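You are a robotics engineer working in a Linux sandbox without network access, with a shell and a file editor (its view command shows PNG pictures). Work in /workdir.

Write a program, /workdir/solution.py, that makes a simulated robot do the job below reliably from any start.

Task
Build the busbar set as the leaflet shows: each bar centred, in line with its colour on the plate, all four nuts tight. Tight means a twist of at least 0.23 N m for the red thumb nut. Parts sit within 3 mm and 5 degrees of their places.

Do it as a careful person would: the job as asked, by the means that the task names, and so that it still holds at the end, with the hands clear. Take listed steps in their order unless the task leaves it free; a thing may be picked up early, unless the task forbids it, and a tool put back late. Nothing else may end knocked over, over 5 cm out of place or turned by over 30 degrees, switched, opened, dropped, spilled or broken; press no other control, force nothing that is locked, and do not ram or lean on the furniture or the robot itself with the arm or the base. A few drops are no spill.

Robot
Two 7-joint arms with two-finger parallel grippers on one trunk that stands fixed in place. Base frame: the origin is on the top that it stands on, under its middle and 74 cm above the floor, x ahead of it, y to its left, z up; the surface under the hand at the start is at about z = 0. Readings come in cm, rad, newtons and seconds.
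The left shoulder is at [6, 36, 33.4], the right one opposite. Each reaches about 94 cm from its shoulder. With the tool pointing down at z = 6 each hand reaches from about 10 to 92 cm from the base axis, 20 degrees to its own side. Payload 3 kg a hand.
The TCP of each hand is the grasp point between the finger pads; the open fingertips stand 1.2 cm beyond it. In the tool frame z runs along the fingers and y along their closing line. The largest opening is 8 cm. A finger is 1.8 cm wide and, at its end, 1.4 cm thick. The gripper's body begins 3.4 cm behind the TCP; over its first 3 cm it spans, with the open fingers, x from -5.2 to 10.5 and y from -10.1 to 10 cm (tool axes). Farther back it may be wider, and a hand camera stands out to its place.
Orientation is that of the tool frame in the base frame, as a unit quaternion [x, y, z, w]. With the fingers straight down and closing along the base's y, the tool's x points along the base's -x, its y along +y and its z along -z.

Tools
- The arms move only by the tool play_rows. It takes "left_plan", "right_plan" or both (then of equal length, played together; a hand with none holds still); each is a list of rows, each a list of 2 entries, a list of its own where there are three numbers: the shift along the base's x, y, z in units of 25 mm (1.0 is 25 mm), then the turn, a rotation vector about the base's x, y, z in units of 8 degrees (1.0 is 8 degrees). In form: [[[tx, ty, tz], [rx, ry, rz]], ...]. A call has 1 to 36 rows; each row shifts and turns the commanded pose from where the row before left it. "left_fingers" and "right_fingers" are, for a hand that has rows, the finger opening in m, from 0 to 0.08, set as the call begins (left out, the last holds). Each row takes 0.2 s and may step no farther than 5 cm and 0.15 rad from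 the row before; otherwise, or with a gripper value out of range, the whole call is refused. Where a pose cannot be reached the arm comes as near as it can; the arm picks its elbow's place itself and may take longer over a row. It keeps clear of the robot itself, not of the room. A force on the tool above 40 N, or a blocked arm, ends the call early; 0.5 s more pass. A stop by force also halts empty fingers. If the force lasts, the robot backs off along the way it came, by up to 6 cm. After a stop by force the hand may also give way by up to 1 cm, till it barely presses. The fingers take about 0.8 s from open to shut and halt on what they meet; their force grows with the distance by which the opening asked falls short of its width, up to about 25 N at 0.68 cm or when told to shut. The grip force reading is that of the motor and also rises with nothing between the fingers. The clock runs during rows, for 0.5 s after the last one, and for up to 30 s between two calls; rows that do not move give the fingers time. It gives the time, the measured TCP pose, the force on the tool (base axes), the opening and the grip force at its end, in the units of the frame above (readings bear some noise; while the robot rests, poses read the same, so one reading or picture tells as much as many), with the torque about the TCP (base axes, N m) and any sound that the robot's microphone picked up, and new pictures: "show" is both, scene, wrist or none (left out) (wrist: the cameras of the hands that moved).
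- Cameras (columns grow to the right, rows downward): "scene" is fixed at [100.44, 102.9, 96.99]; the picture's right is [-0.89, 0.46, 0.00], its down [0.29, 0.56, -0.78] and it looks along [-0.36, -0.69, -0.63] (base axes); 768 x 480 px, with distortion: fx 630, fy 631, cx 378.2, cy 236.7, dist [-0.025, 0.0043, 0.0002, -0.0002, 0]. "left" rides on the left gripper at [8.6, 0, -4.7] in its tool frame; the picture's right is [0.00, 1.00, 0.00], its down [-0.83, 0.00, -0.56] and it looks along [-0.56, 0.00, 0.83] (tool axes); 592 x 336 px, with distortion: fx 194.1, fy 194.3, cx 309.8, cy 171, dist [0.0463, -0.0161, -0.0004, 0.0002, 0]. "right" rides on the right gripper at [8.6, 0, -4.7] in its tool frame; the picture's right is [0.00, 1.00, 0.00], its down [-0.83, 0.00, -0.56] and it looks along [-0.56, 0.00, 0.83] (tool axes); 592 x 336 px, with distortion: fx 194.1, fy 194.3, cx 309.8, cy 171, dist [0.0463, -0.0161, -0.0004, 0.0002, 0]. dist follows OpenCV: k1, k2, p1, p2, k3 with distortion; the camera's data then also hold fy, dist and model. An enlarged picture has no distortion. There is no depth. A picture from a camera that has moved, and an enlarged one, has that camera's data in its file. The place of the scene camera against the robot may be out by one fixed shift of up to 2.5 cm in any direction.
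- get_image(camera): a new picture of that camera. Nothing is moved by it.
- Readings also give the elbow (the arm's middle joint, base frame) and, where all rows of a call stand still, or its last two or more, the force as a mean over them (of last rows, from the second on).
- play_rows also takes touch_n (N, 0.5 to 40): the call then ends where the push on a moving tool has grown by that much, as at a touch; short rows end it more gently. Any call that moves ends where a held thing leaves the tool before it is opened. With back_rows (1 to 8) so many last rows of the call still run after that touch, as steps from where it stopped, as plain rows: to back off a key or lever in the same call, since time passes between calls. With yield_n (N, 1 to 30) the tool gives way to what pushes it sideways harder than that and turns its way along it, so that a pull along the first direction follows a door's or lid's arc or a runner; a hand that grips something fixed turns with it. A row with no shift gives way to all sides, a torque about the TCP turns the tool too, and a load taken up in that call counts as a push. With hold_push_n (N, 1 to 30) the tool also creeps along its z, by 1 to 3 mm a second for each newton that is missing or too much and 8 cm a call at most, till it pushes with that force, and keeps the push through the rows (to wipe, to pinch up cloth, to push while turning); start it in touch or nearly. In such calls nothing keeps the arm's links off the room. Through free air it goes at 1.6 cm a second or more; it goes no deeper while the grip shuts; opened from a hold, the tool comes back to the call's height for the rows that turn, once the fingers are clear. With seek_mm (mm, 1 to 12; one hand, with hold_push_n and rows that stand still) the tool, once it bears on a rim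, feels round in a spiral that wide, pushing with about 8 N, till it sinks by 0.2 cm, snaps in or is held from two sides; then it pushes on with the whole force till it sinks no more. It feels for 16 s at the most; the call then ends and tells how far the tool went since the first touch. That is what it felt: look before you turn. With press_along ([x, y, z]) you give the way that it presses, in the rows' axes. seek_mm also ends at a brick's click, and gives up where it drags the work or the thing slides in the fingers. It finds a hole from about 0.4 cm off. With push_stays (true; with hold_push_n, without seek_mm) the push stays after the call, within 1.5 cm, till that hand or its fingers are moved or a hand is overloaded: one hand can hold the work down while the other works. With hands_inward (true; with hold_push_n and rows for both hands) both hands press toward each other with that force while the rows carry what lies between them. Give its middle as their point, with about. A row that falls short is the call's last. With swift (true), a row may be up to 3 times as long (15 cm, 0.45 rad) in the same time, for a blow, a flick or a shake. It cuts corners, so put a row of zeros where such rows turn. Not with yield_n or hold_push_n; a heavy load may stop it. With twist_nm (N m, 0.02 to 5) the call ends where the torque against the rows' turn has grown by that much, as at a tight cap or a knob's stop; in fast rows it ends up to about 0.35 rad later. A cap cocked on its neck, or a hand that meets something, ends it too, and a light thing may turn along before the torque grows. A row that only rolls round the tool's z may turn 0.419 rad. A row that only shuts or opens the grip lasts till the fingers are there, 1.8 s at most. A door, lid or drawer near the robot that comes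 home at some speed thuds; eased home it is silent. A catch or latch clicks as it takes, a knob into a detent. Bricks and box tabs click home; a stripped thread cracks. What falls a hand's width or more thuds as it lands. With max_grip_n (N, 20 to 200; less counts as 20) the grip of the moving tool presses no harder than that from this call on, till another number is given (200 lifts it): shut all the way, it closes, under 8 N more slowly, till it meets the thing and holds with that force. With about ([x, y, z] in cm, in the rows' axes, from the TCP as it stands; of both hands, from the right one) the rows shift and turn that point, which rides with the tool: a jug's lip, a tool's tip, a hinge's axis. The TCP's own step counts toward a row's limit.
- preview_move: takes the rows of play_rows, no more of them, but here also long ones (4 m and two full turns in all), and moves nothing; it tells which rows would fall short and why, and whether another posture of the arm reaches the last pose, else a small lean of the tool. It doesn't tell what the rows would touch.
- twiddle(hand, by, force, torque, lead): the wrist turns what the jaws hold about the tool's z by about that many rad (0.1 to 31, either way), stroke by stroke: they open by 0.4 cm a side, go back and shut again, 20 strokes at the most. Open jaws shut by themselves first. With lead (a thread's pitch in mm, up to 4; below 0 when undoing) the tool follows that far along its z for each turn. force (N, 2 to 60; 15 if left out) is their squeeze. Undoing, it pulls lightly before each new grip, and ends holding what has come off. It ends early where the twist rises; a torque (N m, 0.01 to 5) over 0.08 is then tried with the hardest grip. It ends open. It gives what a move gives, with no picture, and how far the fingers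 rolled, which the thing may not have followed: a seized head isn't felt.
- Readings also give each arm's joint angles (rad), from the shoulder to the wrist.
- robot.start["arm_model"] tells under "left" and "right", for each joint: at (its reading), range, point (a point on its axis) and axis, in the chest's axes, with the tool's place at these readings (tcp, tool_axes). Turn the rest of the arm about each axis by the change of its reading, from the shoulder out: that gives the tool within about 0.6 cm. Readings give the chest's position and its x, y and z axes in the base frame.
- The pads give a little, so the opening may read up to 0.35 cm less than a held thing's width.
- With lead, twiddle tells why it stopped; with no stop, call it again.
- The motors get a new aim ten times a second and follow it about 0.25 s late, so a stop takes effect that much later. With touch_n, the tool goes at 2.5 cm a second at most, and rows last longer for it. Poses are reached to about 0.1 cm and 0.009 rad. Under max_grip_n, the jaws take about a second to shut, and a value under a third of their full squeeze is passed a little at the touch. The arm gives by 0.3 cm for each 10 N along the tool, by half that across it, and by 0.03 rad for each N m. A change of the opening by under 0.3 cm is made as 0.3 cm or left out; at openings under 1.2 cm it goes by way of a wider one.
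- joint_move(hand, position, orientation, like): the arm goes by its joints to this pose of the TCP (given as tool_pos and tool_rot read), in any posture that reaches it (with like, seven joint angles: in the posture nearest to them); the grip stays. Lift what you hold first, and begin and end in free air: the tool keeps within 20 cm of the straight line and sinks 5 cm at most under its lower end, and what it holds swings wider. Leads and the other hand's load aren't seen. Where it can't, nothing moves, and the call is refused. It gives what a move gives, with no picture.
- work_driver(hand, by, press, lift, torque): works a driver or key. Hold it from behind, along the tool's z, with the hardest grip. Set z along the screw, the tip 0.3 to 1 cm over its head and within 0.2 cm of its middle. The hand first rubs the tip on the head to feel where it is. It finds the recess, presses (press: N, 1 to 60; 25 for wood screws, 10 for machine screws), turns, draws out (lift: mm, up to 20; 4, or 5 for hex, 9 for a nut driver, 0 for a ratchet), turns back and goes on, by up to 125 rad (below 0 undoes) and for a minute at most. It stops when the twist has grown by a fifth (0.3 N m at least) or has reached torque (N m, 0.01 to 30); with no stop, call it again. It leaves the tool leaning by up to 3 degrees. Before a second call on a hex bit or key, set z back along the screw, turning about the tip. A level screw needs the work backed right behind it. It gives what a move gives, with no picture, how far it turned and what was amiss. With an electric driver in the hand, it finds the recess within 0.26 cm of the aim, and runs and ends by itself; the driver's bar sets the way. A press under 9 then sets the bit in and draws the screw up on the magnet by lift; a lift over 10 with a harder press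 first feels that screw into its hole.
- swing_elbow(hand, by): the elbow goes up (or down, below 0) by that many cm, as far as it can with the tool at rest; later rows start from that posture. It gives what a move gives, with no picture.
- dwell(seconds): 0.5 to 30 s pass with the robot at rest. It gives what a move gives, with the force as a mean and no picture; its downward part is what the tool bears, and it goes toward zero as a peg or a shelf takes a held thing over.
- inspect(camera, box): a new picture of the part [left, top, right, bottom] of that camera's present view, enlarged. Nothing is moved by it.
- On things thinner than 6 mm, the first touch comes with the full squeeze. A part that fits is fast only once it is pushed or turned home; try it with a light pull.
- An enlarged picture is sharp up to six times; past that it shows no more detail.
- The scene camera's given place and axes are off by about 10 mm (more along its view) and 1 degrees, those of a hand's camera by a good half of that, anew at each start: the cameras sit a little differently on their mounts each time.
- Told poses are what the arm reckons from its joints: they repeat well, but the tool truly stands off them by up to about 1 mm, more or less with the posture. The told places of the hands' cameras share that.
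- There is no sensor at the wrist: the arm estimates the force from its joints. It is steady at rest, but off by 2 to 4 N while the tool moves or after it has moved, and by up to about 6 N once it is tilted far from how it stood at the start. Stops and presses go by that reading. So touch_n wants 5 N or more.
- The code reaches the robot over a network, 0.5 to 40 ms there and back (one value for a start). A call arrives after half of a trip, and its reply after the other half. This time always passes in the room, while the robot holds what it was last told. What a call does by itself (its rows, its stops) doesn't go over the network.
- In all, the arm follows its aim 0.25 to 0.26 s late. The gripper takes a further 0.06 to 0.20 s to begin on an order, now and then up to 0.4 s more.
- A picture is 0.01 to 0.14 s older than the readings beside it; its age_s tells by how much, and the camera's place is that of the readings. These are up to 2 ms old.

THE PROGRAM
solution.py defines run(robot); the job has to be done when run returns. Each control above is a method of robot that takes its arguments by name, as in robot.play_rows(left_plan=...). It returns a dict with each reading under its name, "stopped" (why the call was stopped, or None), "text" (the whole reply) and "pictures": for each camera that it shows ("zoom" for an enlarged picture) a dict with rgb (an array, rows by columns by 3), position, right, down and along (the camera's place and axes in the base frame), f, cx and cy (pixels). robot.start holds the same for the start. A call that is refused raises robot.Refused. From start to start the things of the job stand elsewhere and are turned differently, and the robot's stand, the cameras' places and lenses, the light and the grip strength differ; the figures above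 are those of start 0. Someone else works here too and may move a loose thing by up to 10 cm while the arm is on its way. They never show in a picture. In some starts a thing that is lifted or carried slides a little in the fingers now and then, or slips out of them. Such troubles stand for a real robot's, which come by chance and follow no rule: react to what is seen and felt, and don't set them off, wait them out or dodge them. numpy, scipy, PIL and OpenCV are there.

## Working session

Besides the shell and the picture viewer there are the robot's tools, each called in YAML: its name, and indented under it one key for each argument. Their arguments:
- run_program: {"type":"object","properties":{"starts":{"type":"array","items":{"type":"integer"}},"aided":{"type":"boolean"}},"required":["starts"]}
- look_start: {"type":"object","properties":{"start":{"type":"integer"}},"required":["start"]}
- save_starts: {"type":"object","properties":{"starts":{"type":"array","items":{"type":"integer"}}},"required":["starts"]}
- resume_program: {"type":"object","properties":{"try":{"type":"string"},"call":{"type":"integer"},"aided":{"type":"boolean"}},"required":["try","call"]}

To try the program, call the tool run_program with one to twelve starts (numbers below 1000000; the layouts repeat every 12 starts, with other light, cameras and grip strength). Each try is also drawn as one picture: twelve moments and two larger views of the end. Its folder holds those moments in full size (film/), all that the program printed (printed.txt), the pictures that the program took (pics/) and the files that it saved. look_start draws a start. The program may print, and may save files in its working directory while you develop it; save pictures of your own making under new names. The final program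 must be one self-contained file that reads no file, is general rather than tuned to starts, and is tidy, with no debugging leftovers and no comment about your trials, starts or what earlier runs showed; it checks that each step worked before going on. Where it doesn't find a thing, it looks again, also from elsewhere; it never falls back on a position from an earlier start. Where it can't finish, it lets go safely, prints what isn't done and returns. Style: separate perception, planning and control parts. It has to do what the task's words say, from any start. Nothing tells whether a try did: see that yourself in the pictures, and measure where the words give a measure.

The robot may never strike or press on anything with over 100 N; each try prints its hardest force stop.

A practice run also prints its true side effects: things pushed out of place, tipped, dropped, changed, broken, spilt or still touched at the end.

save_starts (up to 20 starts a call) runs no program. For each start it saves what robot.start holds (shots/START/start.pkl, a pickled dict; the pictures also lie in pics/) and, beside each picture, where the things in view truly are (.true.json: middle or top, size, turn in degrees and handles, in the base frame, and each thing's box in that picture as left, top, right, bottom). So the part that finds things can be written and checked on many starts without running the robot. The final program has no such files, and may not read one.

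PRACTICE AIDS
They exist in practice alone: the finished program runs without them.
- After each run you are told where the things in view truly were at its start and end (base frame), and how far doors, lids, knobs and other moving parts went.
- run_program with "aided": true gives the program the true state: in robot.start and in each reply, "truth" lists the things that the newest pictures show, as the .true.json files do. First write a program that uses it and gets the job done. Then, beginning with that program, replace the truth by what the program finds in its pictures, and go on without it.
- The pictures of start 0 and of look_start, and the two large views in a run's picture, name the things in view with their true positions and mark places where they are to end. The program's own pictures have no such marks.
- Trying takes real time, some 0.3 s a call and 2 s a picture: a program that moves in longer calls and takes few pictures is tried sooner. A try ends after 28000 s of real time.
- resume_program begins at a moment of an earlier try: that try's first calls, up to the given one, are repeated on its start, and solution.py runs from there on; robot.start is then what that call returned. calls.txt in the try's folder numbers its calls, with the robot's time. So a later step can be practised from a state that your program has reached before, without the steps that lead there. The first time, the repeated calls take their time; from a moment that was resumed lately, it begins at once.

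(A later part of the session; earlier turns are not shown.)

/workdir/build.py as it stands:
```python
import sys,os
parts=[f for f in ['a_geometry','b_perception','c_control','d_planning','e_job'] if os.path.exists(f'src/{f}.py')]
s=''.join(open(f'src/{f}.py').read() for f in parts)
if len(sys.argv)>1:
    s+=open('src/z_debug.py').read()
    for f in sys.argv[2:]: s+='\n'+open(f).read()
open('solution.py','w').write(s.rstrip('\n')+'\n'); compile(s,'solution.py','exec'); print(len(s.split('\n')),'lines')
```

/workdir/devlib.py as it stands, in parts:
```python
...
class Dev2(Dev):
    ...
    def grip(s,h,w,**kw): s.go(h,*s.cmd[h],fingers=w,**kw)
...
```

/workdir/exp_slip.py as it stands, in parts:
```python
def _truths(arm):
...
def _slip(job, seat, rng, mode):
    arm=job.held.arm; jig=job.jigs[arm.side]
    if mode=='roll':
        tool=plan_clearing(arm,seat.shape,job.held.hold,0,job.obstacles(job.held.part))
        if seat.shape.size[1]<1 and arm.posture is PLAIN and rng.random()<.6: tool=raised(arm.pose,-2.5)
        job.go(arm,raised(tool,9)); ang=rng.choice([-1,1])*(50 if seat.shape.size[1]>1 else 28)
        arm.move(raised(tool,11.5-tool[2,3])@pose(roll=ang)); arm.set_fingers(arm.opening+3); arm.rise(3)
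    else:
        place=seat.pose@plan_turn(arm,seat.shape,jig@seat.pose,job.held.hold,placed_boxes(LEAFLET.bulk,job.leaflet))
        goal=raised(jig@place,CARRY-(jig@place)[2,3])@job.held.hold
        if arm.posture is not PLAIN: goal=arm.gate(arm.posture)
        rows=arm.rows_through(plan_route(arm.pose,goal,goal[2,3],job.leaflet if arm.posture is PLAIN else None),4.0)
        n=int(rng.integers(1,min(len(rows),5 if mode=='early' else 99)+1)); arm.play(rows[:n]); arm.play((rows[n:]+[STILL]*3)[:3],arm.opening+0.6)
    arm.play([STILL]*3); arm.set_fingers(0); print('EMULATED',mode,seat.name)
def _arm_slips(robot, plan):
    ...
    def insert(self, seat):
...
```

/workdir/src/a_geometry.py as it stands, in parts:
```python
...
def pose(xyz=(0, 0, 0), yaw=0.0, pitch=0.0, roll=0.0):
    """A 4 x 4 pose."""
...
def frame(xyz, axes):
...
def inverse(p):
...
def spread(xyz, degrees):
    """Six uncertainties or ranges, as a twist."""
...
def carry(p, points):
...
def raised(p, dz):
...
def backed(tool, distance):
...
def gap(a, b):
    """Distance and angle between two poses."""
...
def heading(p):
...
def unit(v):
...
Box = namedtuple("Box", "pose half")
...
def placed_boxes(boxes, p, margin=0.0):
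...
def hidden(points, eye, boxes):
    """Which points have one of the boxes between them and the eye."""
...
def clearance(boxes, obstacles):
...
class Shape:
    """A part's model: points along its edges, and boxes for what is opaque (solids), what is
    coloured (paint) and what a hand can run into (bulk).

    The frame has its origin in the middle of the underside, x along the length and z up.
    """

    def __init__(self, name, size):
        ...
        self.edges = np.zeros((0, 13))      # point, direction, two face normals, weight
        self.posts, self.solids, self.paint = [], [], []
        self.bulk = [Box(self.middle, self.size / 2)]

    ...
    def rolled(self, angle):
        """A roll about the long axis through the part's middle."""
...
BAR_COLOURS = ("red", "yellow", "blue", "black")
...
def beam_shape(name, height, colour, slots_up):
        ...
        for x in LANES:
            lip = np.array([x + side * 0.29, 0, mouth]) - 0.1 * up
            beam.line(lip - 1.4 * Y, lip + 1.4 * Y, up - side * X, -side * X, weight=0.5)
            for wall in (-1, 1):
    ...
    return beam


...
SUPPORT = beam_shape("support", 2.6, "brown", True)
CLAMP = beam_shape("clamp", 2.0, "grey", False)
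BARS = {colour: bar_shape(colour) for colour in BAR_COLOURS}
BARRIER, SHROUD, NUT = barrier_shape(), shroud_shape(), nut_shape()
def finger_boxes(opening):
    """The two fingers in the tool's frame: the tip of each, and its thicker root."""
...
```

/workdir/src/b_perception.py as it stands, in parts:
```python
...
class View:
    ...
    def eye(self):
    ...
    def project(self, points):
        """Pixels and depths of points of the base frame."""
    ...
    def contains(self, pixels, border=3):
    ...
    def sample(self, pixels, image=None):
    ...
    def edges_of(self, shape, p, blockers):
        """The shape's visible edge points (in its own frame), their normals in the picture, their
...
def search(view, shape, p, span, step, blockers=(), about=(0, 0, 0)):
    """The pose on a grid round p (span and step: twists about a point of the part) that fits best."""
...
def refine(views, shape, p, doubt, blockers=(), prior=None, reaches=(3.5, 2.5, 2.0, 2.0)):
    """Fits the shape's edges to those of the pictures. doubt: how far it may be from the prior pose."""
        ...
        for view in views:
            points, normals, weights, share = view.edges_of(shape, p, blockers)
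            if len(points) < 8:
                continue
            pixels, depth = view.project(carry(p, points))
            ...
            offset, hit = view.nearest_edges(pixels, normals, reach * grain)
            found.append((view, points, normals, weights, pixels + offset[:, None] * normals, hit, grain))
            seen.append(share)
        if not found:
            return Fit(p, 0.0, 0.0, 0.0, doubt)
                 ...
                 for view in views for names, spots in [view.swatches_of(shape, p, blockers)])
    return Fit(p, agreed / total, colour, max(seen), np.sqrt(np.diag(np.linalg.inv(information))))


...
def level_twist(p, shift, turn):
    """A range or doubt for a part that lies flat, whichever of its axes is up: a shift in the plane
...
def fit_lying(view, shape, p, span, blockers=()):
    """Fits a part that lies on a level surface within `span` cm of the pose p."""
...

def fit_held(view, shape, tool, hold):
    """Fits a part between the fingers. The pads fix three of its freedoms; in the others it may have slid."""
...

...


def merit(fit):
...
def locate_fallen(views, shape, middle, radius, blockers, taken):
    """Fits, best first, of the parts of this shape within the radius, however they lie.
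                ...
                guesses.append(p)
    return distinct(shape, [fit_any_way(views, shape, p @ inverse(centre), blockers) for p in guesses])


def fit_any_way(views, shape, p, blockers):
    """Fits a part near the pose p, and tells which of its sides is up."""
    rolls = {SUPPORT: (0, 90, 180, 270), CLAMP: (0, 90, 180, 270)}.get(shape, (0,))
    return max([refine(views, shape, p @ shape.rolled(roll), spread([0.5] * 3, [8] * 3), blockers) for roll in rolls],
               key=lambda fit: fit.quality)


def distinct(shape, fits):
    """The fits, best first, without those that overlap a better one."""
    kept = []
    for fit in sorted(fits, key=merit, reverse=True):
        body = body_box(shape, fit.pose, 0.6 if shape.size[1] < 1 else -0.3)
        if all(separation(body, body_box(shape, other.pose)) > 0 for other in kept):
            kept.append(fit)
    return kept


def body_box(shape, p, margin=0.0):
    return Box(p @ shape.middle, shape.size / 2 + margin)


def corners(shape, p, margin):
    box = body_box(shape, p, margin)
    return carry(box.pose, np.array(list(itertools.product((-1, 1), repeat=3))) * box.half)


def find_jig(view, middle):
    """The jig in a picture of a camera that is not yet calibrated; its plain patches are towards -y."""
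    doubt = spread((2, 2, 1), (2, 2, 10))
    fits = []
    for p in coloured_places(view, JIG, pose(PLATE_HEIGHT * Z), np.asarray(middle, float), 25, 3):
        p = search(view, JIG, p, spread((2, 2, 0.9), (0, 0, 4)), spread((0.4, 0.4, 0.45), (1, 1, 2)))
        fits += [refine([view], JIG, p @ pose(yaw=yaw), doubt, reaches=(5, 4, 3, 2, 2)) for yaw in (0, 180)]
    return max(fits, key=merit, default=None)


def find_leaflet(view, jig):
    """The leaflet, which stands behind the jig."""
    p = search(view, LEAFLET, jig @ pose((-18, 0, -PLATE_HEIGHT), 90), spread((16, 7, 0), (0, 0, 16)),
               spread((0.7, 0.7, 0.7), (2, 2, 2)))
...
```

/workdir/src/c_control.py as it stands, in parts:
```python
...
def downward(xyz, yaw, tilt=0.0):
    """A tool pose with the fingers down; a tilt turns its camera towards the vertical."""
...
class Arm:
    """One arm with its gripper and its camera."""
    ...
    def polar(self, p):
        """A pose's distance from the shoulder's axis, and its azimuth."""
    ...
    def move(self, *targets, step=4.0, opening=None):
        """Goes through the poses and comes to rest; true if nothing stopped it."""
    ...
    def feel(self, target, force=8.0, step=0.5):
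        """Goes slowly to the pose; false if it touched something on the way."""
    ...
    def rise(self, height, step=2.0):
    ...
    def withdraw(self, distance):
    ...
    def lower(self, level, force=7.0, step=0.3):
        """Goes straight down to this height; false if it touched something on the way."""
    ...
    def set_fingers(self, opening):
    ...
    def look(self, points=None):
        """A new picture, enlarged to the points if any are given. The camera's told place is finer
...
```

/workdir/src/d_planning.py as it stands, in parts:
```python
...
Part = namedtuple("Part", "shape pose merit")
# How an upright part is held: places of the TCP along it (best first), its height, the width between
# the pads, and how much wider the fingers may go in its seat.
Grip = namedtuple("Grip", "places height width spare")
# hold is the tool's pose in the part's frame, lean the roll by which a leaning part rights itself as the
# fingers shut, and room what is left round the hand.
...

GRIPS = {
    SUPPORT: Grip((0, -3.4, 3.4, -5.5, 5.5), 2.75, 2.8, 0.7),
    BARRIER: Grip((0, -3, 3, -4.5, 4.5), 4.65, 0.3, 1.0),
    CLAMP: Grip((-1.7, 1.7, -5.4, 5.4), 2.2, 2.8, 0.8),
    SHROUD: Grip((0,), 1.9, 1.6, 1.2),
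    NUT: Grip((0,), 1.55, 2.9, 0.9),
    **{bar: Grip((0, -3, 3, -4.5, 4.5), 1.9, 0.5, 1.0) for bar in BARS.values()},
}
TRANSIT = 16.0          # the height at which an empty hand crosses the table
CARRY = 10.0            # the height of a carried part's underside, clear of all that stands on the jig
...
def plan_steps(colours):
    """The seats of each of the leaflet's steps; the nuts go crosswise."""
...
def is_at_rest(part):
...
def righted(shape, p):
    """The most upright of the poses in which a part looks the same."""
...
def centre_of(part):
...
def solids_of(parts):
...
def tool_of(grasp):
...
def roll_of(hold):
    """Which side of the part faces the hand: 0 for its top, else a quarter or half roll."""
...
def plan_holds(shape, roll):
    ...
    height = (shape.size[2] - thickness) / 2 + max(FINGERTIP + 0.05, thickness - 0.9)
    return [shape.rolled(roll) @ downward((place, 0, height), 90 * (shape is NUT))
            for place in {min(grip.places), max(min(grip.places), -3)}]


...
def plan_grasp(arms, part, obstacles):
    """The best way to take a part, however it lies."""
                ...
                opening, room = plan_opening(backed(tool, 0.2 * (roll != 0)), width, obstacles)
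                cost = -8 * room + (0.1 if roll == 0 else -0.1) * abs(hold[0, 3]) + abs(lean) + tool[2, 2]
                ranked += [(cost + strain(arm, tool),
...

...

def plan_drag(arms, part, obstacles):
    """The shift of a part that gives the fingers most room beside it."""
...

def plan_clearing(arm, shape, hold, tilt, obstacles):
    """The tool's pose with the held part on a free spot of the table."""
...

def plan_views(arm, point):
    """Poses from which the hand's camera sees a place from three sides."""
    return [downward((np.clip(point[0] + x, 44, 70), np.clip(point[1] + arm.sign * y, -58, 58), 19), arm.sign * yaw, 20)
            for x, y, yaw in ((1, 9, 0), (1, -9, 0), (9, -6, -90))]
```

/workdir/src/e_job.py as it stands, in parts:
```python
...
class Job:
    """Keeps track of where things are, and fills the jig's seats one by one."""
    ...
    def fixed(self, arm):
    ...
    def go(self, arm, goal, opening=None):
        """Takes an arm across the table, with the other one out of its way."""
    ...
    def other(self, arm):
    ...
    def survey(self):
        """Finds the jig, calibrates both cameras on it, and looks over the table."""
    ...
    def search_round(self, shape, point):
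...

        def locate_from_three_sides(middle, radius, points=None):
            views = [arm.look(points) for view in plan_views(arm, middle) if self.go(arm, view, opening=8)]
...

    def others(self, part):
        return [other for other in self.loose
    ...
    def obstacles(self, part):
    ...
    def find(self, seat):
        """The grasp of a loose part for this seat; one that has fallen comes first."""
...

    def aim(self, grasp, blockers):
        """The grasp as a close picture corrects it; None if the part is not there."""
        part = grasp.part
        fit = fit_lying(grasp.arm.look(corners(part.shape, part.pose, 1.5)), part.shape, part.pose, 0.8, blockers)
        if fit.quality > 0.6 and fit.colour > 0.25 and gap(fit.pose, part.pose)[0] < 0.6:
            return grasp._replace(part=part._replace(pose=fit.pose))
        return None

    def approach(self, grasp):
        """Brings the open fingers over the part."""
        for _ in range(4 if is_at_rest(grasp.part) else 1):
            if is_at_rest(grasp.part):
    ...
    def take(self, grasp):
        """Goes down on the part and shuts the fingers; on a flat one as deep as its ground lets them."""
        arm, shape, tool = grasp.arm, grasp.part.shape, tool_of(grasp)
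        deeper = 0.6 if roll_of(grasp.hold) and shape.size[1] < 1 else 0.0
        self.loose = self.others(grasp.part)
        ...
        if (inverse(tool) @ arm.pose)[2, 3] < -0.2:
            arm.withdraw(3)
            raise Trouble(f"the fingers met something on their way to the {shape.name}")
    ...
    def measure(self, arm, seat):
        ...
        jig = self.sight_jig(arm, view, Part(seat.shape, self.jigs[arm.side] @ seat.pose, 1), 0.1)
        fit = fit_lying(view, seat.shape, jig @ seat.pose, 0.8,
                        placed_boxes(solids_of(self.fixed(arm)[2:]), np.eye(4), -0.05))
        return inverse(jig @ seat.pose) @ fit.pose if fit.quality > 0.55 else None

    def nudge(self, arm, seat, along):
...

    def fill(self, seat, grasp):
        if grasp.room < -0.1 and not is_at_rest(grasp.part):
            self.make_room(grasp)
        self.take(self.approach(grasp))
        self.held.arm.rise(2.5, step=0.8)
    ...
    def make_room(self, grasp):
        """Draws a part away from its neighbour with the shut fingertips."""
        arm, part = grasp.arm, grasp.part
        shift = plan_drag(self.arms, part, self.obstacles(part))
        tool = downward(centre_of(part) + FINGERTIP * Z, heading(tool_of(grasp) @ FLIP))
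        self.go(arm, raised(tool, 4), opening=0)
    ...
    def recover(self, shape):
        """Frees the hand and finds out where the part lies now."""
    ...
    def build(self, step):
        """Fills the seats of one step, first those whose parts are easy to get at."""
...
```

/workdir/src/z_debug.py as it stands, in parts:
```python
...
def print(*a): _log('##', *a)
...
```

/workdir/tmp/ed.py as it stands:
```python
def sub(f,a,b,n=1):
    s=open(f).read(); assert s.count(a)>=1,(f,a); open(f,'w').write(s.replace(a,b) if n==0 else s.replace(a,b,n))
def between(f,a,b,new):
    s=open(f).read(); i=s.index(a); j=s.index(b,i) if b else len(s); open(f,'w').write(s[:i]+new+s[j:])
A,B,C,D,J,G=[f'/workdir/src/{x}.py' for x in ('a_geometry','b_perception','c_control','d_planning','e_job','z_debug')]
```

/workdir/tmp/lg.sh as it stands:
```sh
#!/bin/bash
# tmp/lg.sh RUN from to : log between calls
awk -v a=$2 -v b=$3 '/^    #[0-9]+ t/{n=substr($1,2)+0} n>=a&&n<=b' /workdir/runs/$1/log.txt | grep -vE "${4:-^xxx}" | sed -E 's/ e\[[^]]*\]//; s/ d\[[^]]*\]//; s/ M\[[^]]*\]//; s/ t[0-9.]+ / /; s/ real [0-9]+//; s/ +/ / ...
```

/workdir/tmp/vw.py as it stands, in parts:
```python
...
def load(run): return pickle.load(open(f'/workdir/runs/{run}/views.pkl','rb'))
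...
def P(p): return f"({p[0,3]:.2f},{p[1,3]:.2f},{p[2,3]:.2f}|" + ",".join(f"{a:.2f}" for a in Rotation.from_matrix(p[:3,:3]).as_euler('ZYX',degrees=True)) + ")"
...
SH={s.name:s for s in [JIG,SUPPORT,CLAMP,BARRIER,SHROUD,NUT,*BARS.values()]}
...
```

```bash
cd /workdir && tmp/lg.sh 034_start7 111 126 'view|> |w8.00|w7.9|fit jig'; tmp/lg.sh 034_start7 83 86 'view|> |w8.00|w7.9|fit'; grep -E "^    #8[456] " runs/034_start7/log.txt | cut -c1-20
```

```text
 #112 r (60.30,-3.12,26.48|-179.85,-0.06,-45.03) w4.61 F[ 1. -0.6 2. ] 
 #113 r (60.34,-0.99,24.35|-179.85,-0.06,-45.03) w4.61 F[1.8 0.1 2.9] 
 #114 r (60.33,-0.99,24.34|-179.85,-0.06,-45.03) w2.79 F[ 2. -0.2 3. ] 
 TRUTH brown support (54.8, 0.0, 23.2) -90.0 45
 #115 l (49.52,0.39,23.70|0.09,-0.21,-44.92) w4.61 F[-2.2 -0.4 0.8] 
 TRUTH brown support (54.8, 0.1, 23.2) -90.0 45
 #116 l (49.38,11.04,34.30|0.09,-0.21,-44.92) w4.61 F[-1.4 0.6 0.6] 
 #117 l (45.04,48.02,30.01|-44.56,-0.06,0.15) w4.61 F[-0.9 -0.7 0.3] 
 #118 l (45.01,48.02,29.99|-44.52,-0.02,0.26) w4.61 F[-0.3 0.5 -0.2] 
 TRUTH brown support (46.7, 2.3, 10.8) 85.0 5
 #119 r (41.26,2.86,12.74|-5.39,0.24,0.22) w2.79 F[ 2. -2.7 2.2] 
 fit support (46.57,2.35,9.49|-5.50,4.58,0.14) q0.95 c0.76 s0.93
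 fit support (46.77,2.33,9.93|-5.56,0.93,0.20) q0.46 c0.72 s0.76
 hold (-5.58,-0.01,2.81|0.10,-4.33,0.03)
 TRUTH brown support (46.9, 2.2, 9.9) 84.0 0
 #121 r (41.34,2.83,11.39|-5.95,-4.15,-0.36) w2.79 F[-0.2 -1.1 1.7] 
 fit support (46.89,2.23,8.54|-6.08,0.26,-0.45) q0.95 c0.65 s0.93
 fit support (46.89,2.23,8.55|-6.08,0.27,-0.46) q0.95 c0.65 s0.93
 hold (-5.58,-0.01,2.81|0.14,-4.35,0.06)
 TRUTH brown support (46.8, 2.3, 9.9) 84.0 0
 #123 r (41.27,2.87,11.32|-5.85,-4.60,-0.11) w2.79 F[ 0. -0.3 2.5] 
 fit support (46.80,2.27,8.53|-6.07,-0.21,-0.19) q0.90 c0.66 s0.93
 fit support (46.80,2.27,8.53|-6.07,-0.21,-0.19) q0.90 c0.66 s0.93
 hold (-5.58,-0.01,2.81|0.15,-4.35,0.08)
 TRUTH brown support (46.8, 2.4, 9.9) 85.0 1
 #125 r (41.24,2.89,11.36|-5.52,-4.34,0.44) w2.79 F[0.3 0.1 2.8] 
 TRUTH brown support (46.8, 2.3, 3.1) 85.0 1
 #126 r (41.23,2.86,4.62|-5.41,-4.34,0.43) w2.79 F[-1.3 1.2 2.8] STOP stopped in row 25 : TOUCH 
 TRUTH brown support (46.9, 2.2, 3.0) 84.0 2
 #83 r (59.97,-4.72,2.75|77.50,-0.18,-0.14) w4.09 F[0.3 1.3 1.2] 
 #84 r (60.03,-4.77,2.78|77.50,-0.18,-0.14) w2.77 F[-0.4 0.9 2.1] 
 TRUTH brown support (60.0, -4.8, 3.7) 168.0 0
 #85 r (59.97,-4.75,5.21|77.50,-0.18,-0.14) w2.77 F[ 2.4 0.5 -1.8] 
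 TRUTH brown support (47.4, -2.0, 4.2) 97.0 85
 #86 r (47.70,1.79,12.79|168.07,0.34,-0.04) w0.00 F[ 0.6 -0.6 0. ] STOP stopped in row 16 : the held thing left the tool 
## left support: the support has slipped out of the fingers; trying again
 TRUTH brown support (47.4, -2.2, 4.1) 84.0 83
    #84 t161.3 r (60
    #85 t162.8 r (59
    #86 t166.3 r (47
```

```bash
cd /workdir && grep -hE "> take" runs/02[69]_*/log.txt | sed -E 's/.*hold\[ *([-0-9.]+) +[-0-9.]+ +([0-9.]+) *\].*room(.*)/\2 \1 \3/' | awk '$3<0.3||($2!=0&&$1!=2.2)' | sort | tr '\n' ';'; python3 - <<'E'
import sys; sys.path.insert(0,'tmp')
from ed import *
sub(A,"        self.posts, self.solids, self.paint = [], [], []\n","        self.posts, self.solids, self.paint, self.slots = [], [], [], []\n")
sub(A,'''    """A part's model: points along its edges, and boxes for what is opaque (solids), what is
    coloured (paint) and what a hand can run into (bulk).
''','''    """A part's model: points along its edges and in its slots' openings, and boxes for what is opaque
    (solids), what is coloured (paint) and what a hand can run into (bulk).
''')
sub(A,'''            lip = np.array([x + side * 0.29, 0, mouth]) - 0.1 * up
''','''            beam.slots += [np.r_[x, side * y, mouth, up] for y in (0.25, 0.65, 1.05)]
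            beam.slots += [np.r_[x, side * 1.4, mouth - depth * up[2], side * Y] for depth in (0.25, 0.55)]
            lip = np.array([x + side * 0.29, 0, mouth]) - 0.1 * up
''')
between(B,'def fit_any_way','def distinct','''def fit_any_way(views, shape, p, blockers):
    """Fits a part near the pose p: as one that lies level if that does as well, else as one that leans."""
    up = np.abs(p[2, :3]).argmax()
    turn = np.cross(p[:3, up] * np.sign(p[2, up]), Z)
    level = frame((p @ shape.middle)[:3, 3], Rotation.from_rotvec(turn).as_matrix() @ p[:3, :3]) @ inverse(shape.middle)
    starts = [(p, spread([0.5] * 3, [8] * 3), 0.0)]
    if np.linalg.norm(turn) < 0.35:
        starts += [(raised(level, dz), spread([0.5] * 3, [0.2] * 3) + level_twist(level, 0, 8), 0.03)
                   for dz in (-0.25, 0, 0.25)]
    fits = []
    for start, doubt, favour in starts:
        fit = refine(views, shape, start, doubt, blockers)
        roll = true_roll(views, shape, fit.pose, blockers)
        if roll:
            fit = refine(views, shape, fit.pose @ shape.rolled(roll), spread([0.3] * 3, [0.5] * 3), blockers)
        fits.append((fit.quality + favour, fit))
    return max(fits, key=lambda entry: entry[0])[1]


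def slot_contrast(view, shape, p, blockers):
    """How much a picture shows of a beam's slots where the pose p has them."""
    slots = np.reshape(shape.slots, (-1, 6))
    points = carry(p, slots[:, :3])
    pixels = view.project(points + np.multiply.outer((-0.7, 0, 0.7), p[:3, 0])[:, None])[0]
    facing = (unit(view.eye - points) * (slots[:, 3:] @ p[:3, :3].T)).sum(1)
    seen = (facing > 0.2) & view.contains(pixels[1]) & ~hidden(points, view.eye, view.blockers + list(blockers))
    before, inside, after = view.sample(pixels).mean(-1)
    contrast = np.minimum(abs(inside - before), abs(inside - after)) - abs(before - after) - view.noise
    return np.tanh(contrast / (5 * view.noise))[seen].sum()


def true_roll(views, shape, p, blockers):
    """By how much a beam that fills the pose p is rolled against it, as its slots tell."""
    return max((0, 90, 180, 270) if shape.slots else (), default=0,
               key=lambda roll: sum(slot_contrast(view, shape, p @ shape.rolled(roll), blockers) + 2 * (roll == 0)
                                    for view in views))


''')
E
cat > tmp/sl.py <<'E'
import sys; sys.path.insert(0,'/workdir/tmp')
from vw import *
R={}
for d in sorted(glob.glob('/workdir/runs/026_*')+glob.glob('/workdir/runs/029_*')):
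    D=load(d.split('/')[-1])
    for n,x in enumerate(D):
        if x['by'] not in ('approach','measure') or (x['by']=='approach' and len(x['fits'])>1): continue
        for f in [f for f in x['fits'] if f['shape'] in('clamp','support') and f['q']>.7][:1]:
            v=view(x); sh=SH[f['shape']]; c=[slot_contrast(v,sh,f['pose']@sh.rolled(r),[Box(*b) for b in f['blockers']]) for r in (0,90,180,270)]
            R.setdefault((x['by'],sh.name),[]).append(c[0]-max(c[1:]))
for k,v in R.items(): print(k,len(v),np.sort(v)[[0,1,2,len(v)//2,-1]].round(1))
for d in sorted(glob.glob('/workdir/runs/033_*')):
    run=d.split('/')[-1]; D=load(run)
    for i,c in enumerate(pickle.load(open(d+'/cases.pkl','rb'))):
        if c['shape'] in ('clamp','support'):
            f=pickle.load(open(f'/workdir/tmp/fit_{run}_{i}.pkl','rb'))[0]; sh=SH[c['shape']]; V=[view(D[n]) for n in c['views']]
            print(run[9:],i,sh.name[0],np.round([sum(slot_contrast(v,sh,f['pose']@sh.rolled(r),[]) for v in V) for r in (0,90,180,270)]),end='; ')
E
echo; python3 tmp/sl.py
```

```text
1.9 0. 0.00;1.9 0. 0.00;2.2 -5.4 -0.45;2.2 1.7 -0.98;4.65 -3. 0.82;4.65 -3. 0.86;4.65 -4.5 0.59;4.65 0. 0.00;4.65 0. 0.00;
('approach', 'support') 25 [16.  16.  16.  16.  17.7]
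('measure', 'support') 24 [16. 16. 16. 16. 16.]
('approach', 'clamp') 22 [1.8 2.1 2.7 4.1 6.9]
('measure', 'clamp') 22 [1.3 2.3 2.6 3.3 4.5]
10 4 c [-31. -22.  -2.  -9.]; 10 5 c [64.  0. -8. 35.]; 11 0 s [83. 33. -4. 26.]; 11 3 c [  4.  -9. -30. -13.]; 11 4 c [ 0. 12. 72. 12.]; 12 4 c [65. -3. -5.  2.]; 12 5 c [95.  5. -7. 31.]; 13 3 c [  2. -11. -23.  -6.]; 13 4 c [  8. -12. -21. -11.]; 21 0 s [83. 26. -5. 29.]; 21 1 s [63. 25. -8.  8.]; 21 4 c [  8. -11. -40. -30.]; 21 5 c [  8. -14. -49. -34.]; 8 3 c [  8.  -7. -34. -10.]; 8 4 c [ 13. -11. -32. -12.]; 
```

```bash
cd /workdir && python3 - <<'E'
import sys; sys.path.insert(0,'tmp')
from ed import *
# grips
between(D,'# How an upright part is held','# hold is the tool','''# How an upright part is held: places of the TCP along it, its height, the width between the pads, and how
# much wider the fingers may go in its seat; then the places for a part that has to change hands.
Grip = namedtuple("Grip", "places height width spare outer")
''')
between(D,'GRIPS = {','TRANSIT =','''GRIPS = {
    SUPPORT: Grip((0, -3.4, 3.4), 2.75, 2.8, 0.7, (-4.2, -5.8)),
    BARRIER: Grip((0, -3, 3, -4.5, 4.5), 4.65, 0.3, 1.0, (-3, -4.5)),
    CLAMP: Grip((-1.7, 1.7, -5.4, 5.4), 2.2, 2.8, 0.8, (-3, -5.4)),
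    SHROUD: Grip((0,), 1.9, 1.6, 1.2, (0,)),
    NUT: Grip((0,), 1.55, 2.9, 0.9, (0,)),
    **{bar: Grip((0, -3, 3, -4.5, 4.5), 1.9, 0.5, 1.0, (-3, -4.5)) for bar in BARS.values()},
}
''')
sub(D,'''    return [shape.rolled(roll) @ downward((place, 0, height), 90 * (shape is NUT))
            for place in {min(grip.places), max(min(grip.places), -3)}]''','''    return [shape.rolled(roll) @ downward((place, 0, height), 90 * (shape is NUT)) for place in grip.outer]''')
sub(D,"-8 * room + (0.1 if roll == 0 else -0.1) * abs(hold[0, 3])","-8 * room + 0.1 * abs(hold[0, 3])")
between(D,'def plan_drag','def plan_clearing','''def plan_drag(grasp, obstacles):
    """The shift that frees a part which leaves the fingers no room; None if there is no need or no way."""
    def gain(shift):
        moved = part._replace(pose=pose(shift) @ part.pose)
        return finger_room(plan_grasp([grasp.arm], moved, obstacles), obstacles) \\
            + 3 * min(0.0, clearance(placed_boxes(part.shape.bulk, raised(moved.pose, 0.2)), obstacles))

    part = grasp.part
    if finger_room(grasp, obstacles) > -0.1 or (part.shape.size[1] < 1 and not roll_of(grasp.hold)):
        return None
    best = max((length * pose(yaw=heading(part.pose) + yaw)[:3, 0]
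                for length in (2.5, 1.2, 5) for yaw in (90, -90, 0, 180)), key=gain)
    return best if gain(best) > -0.1 else None


def finger_room(grasp, obstacles):
    return min(0.2, clearance(placed_boxes(finger_boxes(grasp.opening), backed(tool_of(grasp), 0.3)), obstacles))


''')
between(D,'def plan_views',None,'''def plan_views(arm, point):
    """Poses in easy reach from which the hand's camera sees a place from three sides."""
    views = []
    for x, y, yaw in ((1, 9, 0), (1, -9, 0), (7, -6, -90)):
        view = downward((max(point[0] + x, 44), np.clip(point[1] + arm.sign * y, -58, 58), 19), arm.sign * yaw, 20)
        radius, azimuth = arm.polar(view)
        views.append(pose(pose(yaw=azimuth)[:3, 0] * min(0.0, 67 - radius)) @ view)
    return views
''')
between(J,'        def locate_from_three_sides','    def others','''        def look_round(middle, points=None):
            return [arm.look(points) for view in plan_views(arm, middle) if self.go(arm, view, opening=8)]

        def parts_in(views, middle, radius):
            return [Part(shape, righted(shape, fit.pose), merit(fit))
                    for fit in locate_fallen(views, shape, np.array(middle[:2]), radius, *surroundings)
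                    if merit(fit) > 0.4 and -0.1 < (fit.pose @ shape.middle)[2, 3] < CARRY]

        wide = look_round(point)
        for guess in parts_in(wide, point, 22)[:3]:
            close = look_round(centre_of(guess), corners(shape, guess.pose, 2))
            for part in parts_in(close + wide * (shape is not NUT), centre_of(guess), 6)[:1]:
                if part.merit > 0.65:
                    self.loose.append(part)
                    return

''')
between(J,'    def aim(self','    def approach','''    def aim(self, grasp, blockers):
        """The grasp as a close picture corrects it; None if the part does not lie there that way."""
        shape, p = grasp.part.shape, grasp.part.pose
        view = grasp.arm.look(corners(shape, p, 1.5))
        fit = fit_lying(view, shape, p, 0.8, blockers)
        if fit.quality < 0.6 or fit.colour < 0.25 or gap(fit.pose, p)[0] > 0.6 \\
                or true_roll([view], shape, fit.pose, blockers):
            return None
        return grasp._replace(part=grasp.part._replace(pose=fit.pose))

''')
between(J,'        deeper = 0.6 if','            arm.withdraw(3)','''        flat = roll_of(grasp.hold) and shape.size[1] < 1
        self.loose = self.others(grasp.part)

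        def above():
            return -(inverse(tool) @ arm.pose)[2, 3]

        arm.move(backed(tool, above()))
        arm.feel(backed(arm.pose, -above() - 0.6 * flat), force=7, step=0.4 if is_at_rest(grasp.part) else 0.2)
        if above() > (0.45 if flat else 0.2):
''')
between(J,'    def fill(self','        self.take(self.approach','''    def fill(self, seat, grasp):
        self.make_room(grasp)
''')
sub(J,'''        shift = plan_drag(self.arms, part, self.obstacles(part))
''','''        shift = plan_drag(grasp, self.obstacles(part))
        if shift is None:
            return
''')
sub(J,'"""Draws a part away from its neighbour with the shut fingertips."""','"""Draws a part that lies too close to its neighbour aside with the shut fingertips."""')
sub(J,'''        fit = fit_lying(view, seat.shape, jig @ seat.pose, 0.8,
                        placed_boxes(solids_of(self.fixed(arm)[2:]), np.eye(4), -0.05))
        return inverse(jig @ seat.pose) @ fit.pose if fit.quality > 0.55 else None
''','''        neighbours = [Part(other.shape, jig @ other.pose, 1) for other in self.built if other is not seat]
        fit = fit_seated(view, seat.shape, jig @ seat.pose, placed_boxes(solids_of(neighbours), np.eye(4), -0.05))
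        return inverse(jig @ seat.pose) @ fit.pose if fit.quality > 0.55 else None
''')
sub(B,'def fit_held(','''def fit_seated(view, shape, seat, blockers):
    """Fits a part that should lie in its seat, but may have stuck above it."""
    down = fit_lying(view, shape, seat, 0.8, blockers)
    stuck = search(view, shape, raised(down.pose, 0.6), spread((0.8, 0.2, 0.4), (0, 4, 0)),
                   spread([0.2] * 3, [1] * 3), blockers)
    stuck = refine([view], shape, stuck, spread((1, 1, 0.2), (0.3, 2, 2)), blockers)
    return stuck if stuck.quality > down.quality + 0.05 and stuck.pose[2, 3] > seat[2, 3] + 0.3 else down


def fit_held(''')
E
cat > tmp/ms.py <<'E'
import sys; sys.path.insert(0,'/workdir/tmp')
from vw import *
from multiprocessing import Pool
def one(d):
    D=load(d.split('/')[-1]); out=[]
    for n,x in enumerate(D):
        if x['by']!='measure': continue
        jig=x['fits'][0]['pose']; f=x['fits'][1]; sh=SH[f['shape']]
        seat=min([jig@s.pose for st in plan_steps(BAR_COLOURS) for s in st if s.shape.size[0]==sh.size[0] and s.shape.size[2]==sh.size[2]],key=lambda p:gap(p,f['pose'])[0])
        g=fit_seated(view(x),sh,seat,[Box(*b) for b in f['blockers']]); o=inverse(seat)@g.pose
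        out.append(f"{d[14:]} {n} {sh.name} {P(o)} q{g.quality:.2f} was {f['q']:.2f}" if np.linalg.norm(o[:3,3])>.2 else '')
    return out
R=sum(Pool(2).map(one,sorted(glob.glob('/workdir/runs/026_*')+glob.glob('/workdir/runs/029_*')+glob.glob('/workdir/runs/034_*'))),[])
print(len(R)); print('\n'.join(r for r in R if r))
E
export OMP_NUM_THREADS=1 OPENBLAS_NUM_THREADS=1; python3 tmp/ms.py; python3 tmp/fall.py | grep -v "e99"
```

```text
174
034_start3 41 red bar (0.28,-0.25,0.39|0.89,2.68,0.00) q0.99 was 0.93
034_start3 42 red bar (-0.12,-0.00,0.53|0.19,2.77,0.01) q0.98 was 0.87
034_start3 99 yellow bar (-0.20,-0.04,0.36|0.00,2.69,0.00) q0.99 was 0.87
034_start3 100 yellow bar (-0.21,0.01,0.41|-0.17,3.65,0.03) q1.00 was 0.89
ok  10/0 red bar e0.1 t0/0 q0.92 c1.00 s1.00 | e9.1 t0/0 q0.98 c0.50 s0.76
ok  10/1 blue bar e0.1 t0/0 q0.98 c0.99 s1.00 | e12.5 t0/0 q0.95 c0.56 s0.58
BAD 10/2 barrier e3.5 t90/9 q0.97 c1.00 s0.57 | e0.1 t90/90 q0.85 c1.00 s0.87
ok  11/1 red bar e0.1 t0/0 q0.95 c0.93 s0.88 | e8.3 t0/0 q1.00 c0.58 s0.95
ok  11/3 clamp e0.1 t0/0 q0.81 c1.60 s0.99 | e10.8 t0/48 q0.62 c1.47 s0.76
BAD 13/6 nut e22.6 t90/79 q0.62 c1.00 s0.81 | e0.5 t90/90 q0.61 c0.99 s1.00
ok  21/3 barrier e0.3 t7/8 q0.94 c1.00 s0.76 | e2.8 t7/45 q0.64 c0.89 s0.57
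BAD 21/7 nut e14.8 t158/79 q0.86 c1.00 s0.91 | e0.4 t158/20 q0.74 c1.00 s1.00
BAD 21/8 nut e0.4 t158/35 q0.84 c1.00 s1.00 | e16.4 t0/68 q0.71 c1.00 s0.85
BAD 21/9 nut e15.3 t158/97 q0.91 c1.00 s1.00 | e12.1 t158/83 q0.87 c1.00 s0.59
BAD 21/10 nut e0.5 t158/44 q0.75 c1.00 s1.00 | e0.1 t90/90 q0.74 c1.00 s1.00
BAD 8/6 nut e31.8 t90/90 q0.50 c0.60 s1.00
38 51
```

```bash
cd /workdir && python3 - <<'E'
import sys; sys.path.insert(0,'tmp')
from ed import *
sub(B,'''            points, normals, weights, share = view.edges_of(shape, p, blockers)
            if len(points) < 8:''','''            points, normals, weights, share = view.edges_of(shape, p, blockers)
            seen.append(share)
            if len(points) < 8:''')
sub(B,"hit, grain))\n            seen.append(share)\n","hit, grain))\n")
sub(B,"colour, max(seen), np.sqrt","colour, float(np.median(seen)), np.sqrt")
sub(B,'''    return distinct(shape, [fit_any_way(views, shape, p @ inverse(centre), blockers) for p in guesses])
''','''    fits = distinct(shape, [fit_any_way(views, shape, p @ inverse(centre), blockers) for p in guesses])
    return sorted(fits, reverse=True, key=lambda fit: merit(fit) + 0.2 * fit.seen
                  - 0.2 * (clearance(placed_boxes(shape.solids, fit.pose), blockers) < -0.25))
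''')
E
export OMP_NUM_THREADS=1 OPENBLAS_NUM_THREADS=1; python3 tmp/fall.py | grep -v "e99" | grep BAD; sed -i 's/tool=plan_clearing(arm,seat.shape,job.held.hold,0,job.obstacles(job.held.part))/tool=plan_clearing(arm,seat.shape,job.held.hold,0,job.obstacles(job.held.part)); tool[0,3]=min(tool[0,3],58)/; s/arm.move(raised(tool,11.5-tool\[2,3\])/arm.move(raised(tool,10-tool[2,3])/' exp_slip.py
cat > exp.py <<'E'
def _main(robot):
    job=Job(robot); job.survey()
    def truth(arm): return [(x['centre'],x['tilt']) for x in _truths(arm) if 'nut' in x['name'] and x['tilt']>5]
    seats=job.steps[5]
    # stand two nuts on their rims
    for k in range(2):
        g=job.find(seats[k]); g=job.approach(g); arm=g.arm
        g=g._replace(hold=g.hold@pose((0,0,.2),pitch=40)); arm.move(backed(tool_of(g),5)); job.take(g); arm.rise(8)
        tool=plan_clearing(arm,NUT,job.held.hold,-32,job.obstacles(job.held.part)); tool[0,3]=59
        job.go(arm,raised(tool,6)); arm.lower(tool[2,3]); arm.set_fingers(4.5); job.held=None; arm.rise(5)
        print('STOOD',truth(arm))
        job.recover(NUT); job.build([seats[k]]); print('AFTER',truth(job.active))
    _arm_slips(robot, lambda job,seat,rng: 'early')
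    job.build(seats[2:])
    print('end')
MISHAPS=4
_ors=Arm.screw
Arm.screw=lambda self,a: _ors(self,720)+2000
E
python3 build.py debug exp_slip.py exp.py
```

```text
BAD 13/6 nut e0.5 t90/90 q0.61 c0.99 s1.00 | e22.6 t90/79 q0.62 c1.00 s0.39
BAD 21/7 nut e0.4 t158/20 q0.74 c1.00 s1.00 | e15.6 t158/90 q0.71 c1.00 s1.00
BAD 21/8 nut e0.4 t158/35 q0.84 c1.00 s1.00 | e20.7 t158/125 q0.62 c1.00 s1.00
BAD 21/9 nut e15.3 t158/97 q0.91 c1.00 s0.92 | e0.3 t158/34 q0.79 c1.00 s1.00
BAD 21/10 nut e0.5 t158/44 q0.75 c1.00 s1.00 | e7.7 t90/90 q0.67 c1.00 s1.00
BAD 8/6 nut e31.8 t90/90 q0.50 c0.60 s1.00
1909 lines
```

run_program:
  starts: [3,5,8]
  aided: true

```text
start 3: the program ran to its end; ended at 89 s after 44 calls; force stops 0; side effects: none; picture: runs/035_start3/film.png
truly, at the start (base frame, cm): brown support middle [67.3, -0.1, 1.3], turned -174.0 degrees; grey clamp middle [47.3, 35.2, 1.0], turned 168.0 degrees; brown support middle [61.0, 0.3, 1.3], turned 175.0 degrees; grey clamp middle [36.8, 31.4, 1.0], turned -180.0 degrees; red busbar middle [50.4, -33.4, 1.8], turned 104.0 degrees; yellow busbar middle [58.5, -31.3, 1.8], turned 104.0 degrees; blue busbar middle [46.3, -34.4, 1.8], turned 104.0 degrees; black busbar middle [54.5, -32.3, 1.8], turned 104.0 degrees; phase barrier middle [42.2, -35.4, 3.1], turned 104.0 degrees; phase barrier middle [38.2, -36.5, 3.1], turned 104.0 degrees; phase barrier middle [34.1, -37.5, 3.1], turned 104.0 degrees; clear shroud middle [62.9, 33.3, 1.2], turned 90.0 degrees; red thumb nut middle [67.2, -16.2, 0.8], turned 94.0 degrees; red thumb nut middle [59.2, -12.3, 0.8], turned 85.0 degrees; red thumb nut middle [67.2, 17.7, 0.8], turned 85.0 degrees; red thumb nut middle [61.6, 15.6,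 0.8], turned 79.0 degrees
truly, at the end (base frame, cm): brown support middle [67.3, -0.1, 1.3], turned -174.0 degrees; grey clamp middle [47.3, 35.2, 1.0], turned 168.0 degrees; brown support middle [61.0, 0.3, 1.3], turned 175.0 degrees; grey clamp middle [36.8, 31.4, 1.0], turned -180.0 degrees; red busbar middle [50.4, -33.4, 1.8], turned 104.0 degrees; yellow busbar middle [58.5, -31.3, 1.8], turned 104.0 degrees; blue busbar middle [46.3, -34.4, 1.8], turned 104.0 degrees; black busbar middle [54.5, -32.3, 1.8], turned 104.0 degrees; phase barrier middle [42.2, -35.4, 3.1], turned 104.0 degrees; phase barrier middle [38.2, -36.5, 3.1], turned 104.0 degrees; phase barrier middle [34.1, -37.5, 3.1], turned 104.0 degrees; clear shroud middle [62.9, 33.3, 1.2], turned 90.0 degrees; red thumb nut middle [67.2, -16.2, 0.8], turned 94.0 degrees; red thumb nut middle [59.2, -12.3, 0.8], turned 85.0 degrees; red thumb nut middle [67.2, 17.7, 0.8], turned 85.0 degrees; red thumb nut middle [61.6, 15.6, 0.8], turned 79.0 degrees
solution.py", line 1858, in run
    try: _main(_Robot(robot))
         ~~~~~^^^^^^^^^^^^^^^
  File "solution.py", line 1898, in _main
    g=g._replace(hold=g.hold@pose((0,0,.2),pitch=40)); arm.move(backed(tool_of(g),5)); job.take(g); arm.rise(8)
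                                                                                       ~~~~~~~~^^^
  File "solution.py", line 1848, in w
    r = o(self, *a, **k)
  File "solution.py", line 1502, in take
    raise Trouble(f"the fingers met something on their way to the {shape.name}")
<run_path>.Trouble: the fingers met something on their way to the nut

 real 90

start 5: the program ran to its end; ended at 92 s after 44 calls; force stops 0; side effects: none; picture: runs/035_start5/film.png
truly, at the start (base frame, cm): brown support middle [65.7, -2.9, 1.3], turned 170.0 degrees; grey clamp middle [42.5, 27.4, 1.0], turned 176.0 degrees; brown support middle [59.2, -2.1, 1.3], turned -177.0 degrees; grey clamp middle [36.0, 31.4, 1.0], turned -177.0 degrees; red busbar middle [50.5, -41.5, 1.8], turned 84.0 degrees; yellow busbar middle [58.9, -42.3, 1.8], turned 84.0 degrees; blue busbar middle [46.3, -41.0, 1.8], turned 84.0 degrees; black busbar middle [54.7, -41.9, 1.8], turned 84.0 degrees; phase barrier middle [42.2, -40.6, 3.1], turned 84.0 degrees; phase barrier middle [38.0, -40.2, 3.1], turned 84.0 degrees; phase barrier middle [33.8, -39.8, 3.1], turned 84.0 degrees; clear shroud middle [55.6, 28.2, 1.2], turned 91.0 degrees; red thumb nut middle [66.1, -20.8, 0.8], turned 111.0 degrees; red thumb nut middle [58.5, -24.0, 0.8], turned 80.0 degrees; red thumb nut middle [67.5, 14.2, 0.8], turned 85.0 degrees; red thumb nut middle [65.9, 9.3, 0.8], turned 91.0 degrees
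truly, at the end (base frame, cm): brown support middle [65.7, -2.9, 1.3], turned 170.0 degrees; grey clamp middle [42.5, 27.4, 1.0], turned 176.0 degrees; brown support middle [59.2, -2.1, 1.3], turned -177.0 degrees; grey clamp middle [36.0, 31.4, 1.0], turned -177.0 degrees; red busbar middle [50.5, -41.5, 1.8], turned 84.0 degrees; yellow busbar middle [58.9, -42.3, 1.8], turned 84.0 degrees; blue busbar middle [46.3, -41.0, 1.8], turned 84.0 degrees; black busbar middle [54.7, -41.9, 1.8], turned 84.0 degrees; phase barrier middle [42.2, -40.6, 3.1], turned 84.0 degrees; phase barrier middle [38.0, -40.2, 3.1], turned 84.0 degrees; phase barrier middle [33.8, -39.8, 3.1], turned 84.0 degrees; clear shroud middle [55.6, 28.2, 1.2], turned 91.0 degrees; red thumb nut middle [66.1, -20.8, 0.8], turned 111.0 degrees; red thumb nut middle [58.5, -24.0, 0.8], turned 80.0 degrees; red thumb nut middle [67.5, 14.2, 0.8], turned 85.0 degrees; red thumb nut middle [65.9, 9.3, 0.8], turned 91.0 degrees
solution.py", line 1858, in run
    try: _main(_Robot(robot))
         ~~~~~^^^^^^^^^^^^^^^
  File "solution.py", line 1898, in _main
    g=g._replace(hold=g.hold@pose((0,0,.2),pitch=40)); arm.move(backed(tool_of(g),5)); job.take(g); arm.rise(8)
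                                                                                       ~~~~~~~~^^^
  File "solution.py", line 1848, in w
    r = o(self, *a, **k)
  File "solution.py", line 1502, in take
    raise Trouble(f"the fingers met something on their way to the {shape.name}")
<run_path>.Trouble: the fingers met something on their way to the nut

 real 92

start 8: the program ran to its end; ended at 230 s after 90 calls; force stops 0; side effects: none; picture: runs/035_start8/film.png
truly, at the start (base frame, cm): brown support middle [65.1, -8.8, 1.3], turned 176.0 degrees; grey clamp middle [47.6, 29.2, 1.0], turned 164.0 degrees; brown support middle [60.2, -7.1, 1.3], turned 174.0 degrees; grey clamp middle [39.7, 27.5, 1.0], turned 168.0 degrees; red busbar middle [55.3, -43.1, 1.8], turned 89.0 degrees; yellow busbar middle [63.7, -43.3, 1.8], turned 89.0 degrees; blue busbar middle [51.1, -43.0, 1.8], turned 89.0 degrees; black busbar middle [59.5, -43.2, 1.8], turned 89.0 degrees; phase barrier middle [46.9, -42.9, 3.1], turned 89.0 degrees; phase barrier middle [42.7, -42.8, 3.1], turned 89.0 degrees; phase barrier middle [38.5, -42.7, 3.1], turned 89.0 degrees; clear shroud middle [61.9, 23.3, 1.2], turned 85.0 degrees; red thumb nut middle [63.6, -24.5, 0.8], turned 109.0 degrees; red thumb nut middle [59.0, -20.7, 0.8], turned 85.0 degrees; red thumb nut middle [67.1, 5.1, 0.8], turned 64.0 degrees; red thumb nut middle [61.0, 5.4, 0.8], turned 84.0 degrees
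truly, at the end (base frame, cm): brown support middle [65.0, -8.8, 1.3], turned 175.0 degrees; grey clamp middle [47.6, 29.2, 1.0], turned 164.0 degrees; brown support middle [60.2, -7.1, 1.3], turned 174.0 degrees; grey clamp middle [39.7, 27.5, 1.0], turned 168.0 degrees; red busbar middle [55.3, -43.1, 1.8], turned 89.0 degrees; yellow busbar middle [63.7, -43.3, 1.8], turned 89.0 degrees; blue busbar middle [51.1, -43.0, 1.8], turned 89.0 degrees; black busbar middle [59.5, -43.2, 1.8], turned 89.0 degrees; phase barrier middle [46.9, -42.9, 3.1], turned 89.0 degrees; phase barrier middle [42.7, -42.8, 3.1], turned 89.0 degrees; phase barrier middle [38.5, -42.7, 3.1], turned 89.0 degrees; clear shroud middle [61.9, 23.3, 1.2], turned 85.0 degrees; red thumb nut middle [63.6, -24.5, 0.8], turned 109.0 degrees; red thumb nut middle [53.5, 2.1, 8.0], turned 79.0 degrees; red thumb nut middle [59.6, 7.8, 0.8], turned 54.0 degrees; red thumb nut middle [61.1, 5.1, 0.8], turned 82.0 degrees
solution.py", line 1858, in run
    try: _main(_Robot(robot))
         ~~~~~^^^^^^^^^^^^^^^
  File "solution.py", line 1898, in _main
    g=g._replace(hold=g.hold@pose((0,0,.2),pitch=40)); arm.move(backed(tool_of(g),5)); job.take(g); arm.rise(8)
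                                                                                       ~~~~~~~~^^^
  File "solution.py", line 1848, in w
    r = o(self, *a, **k)
  File "solution.py", line 1502, in take
    raise Trouble(f"the fingers met something on their way to the {shape.name}")
<run_path>.Trouble: the fingers met something on their way to the nut

## AFTER []
 real 205
```

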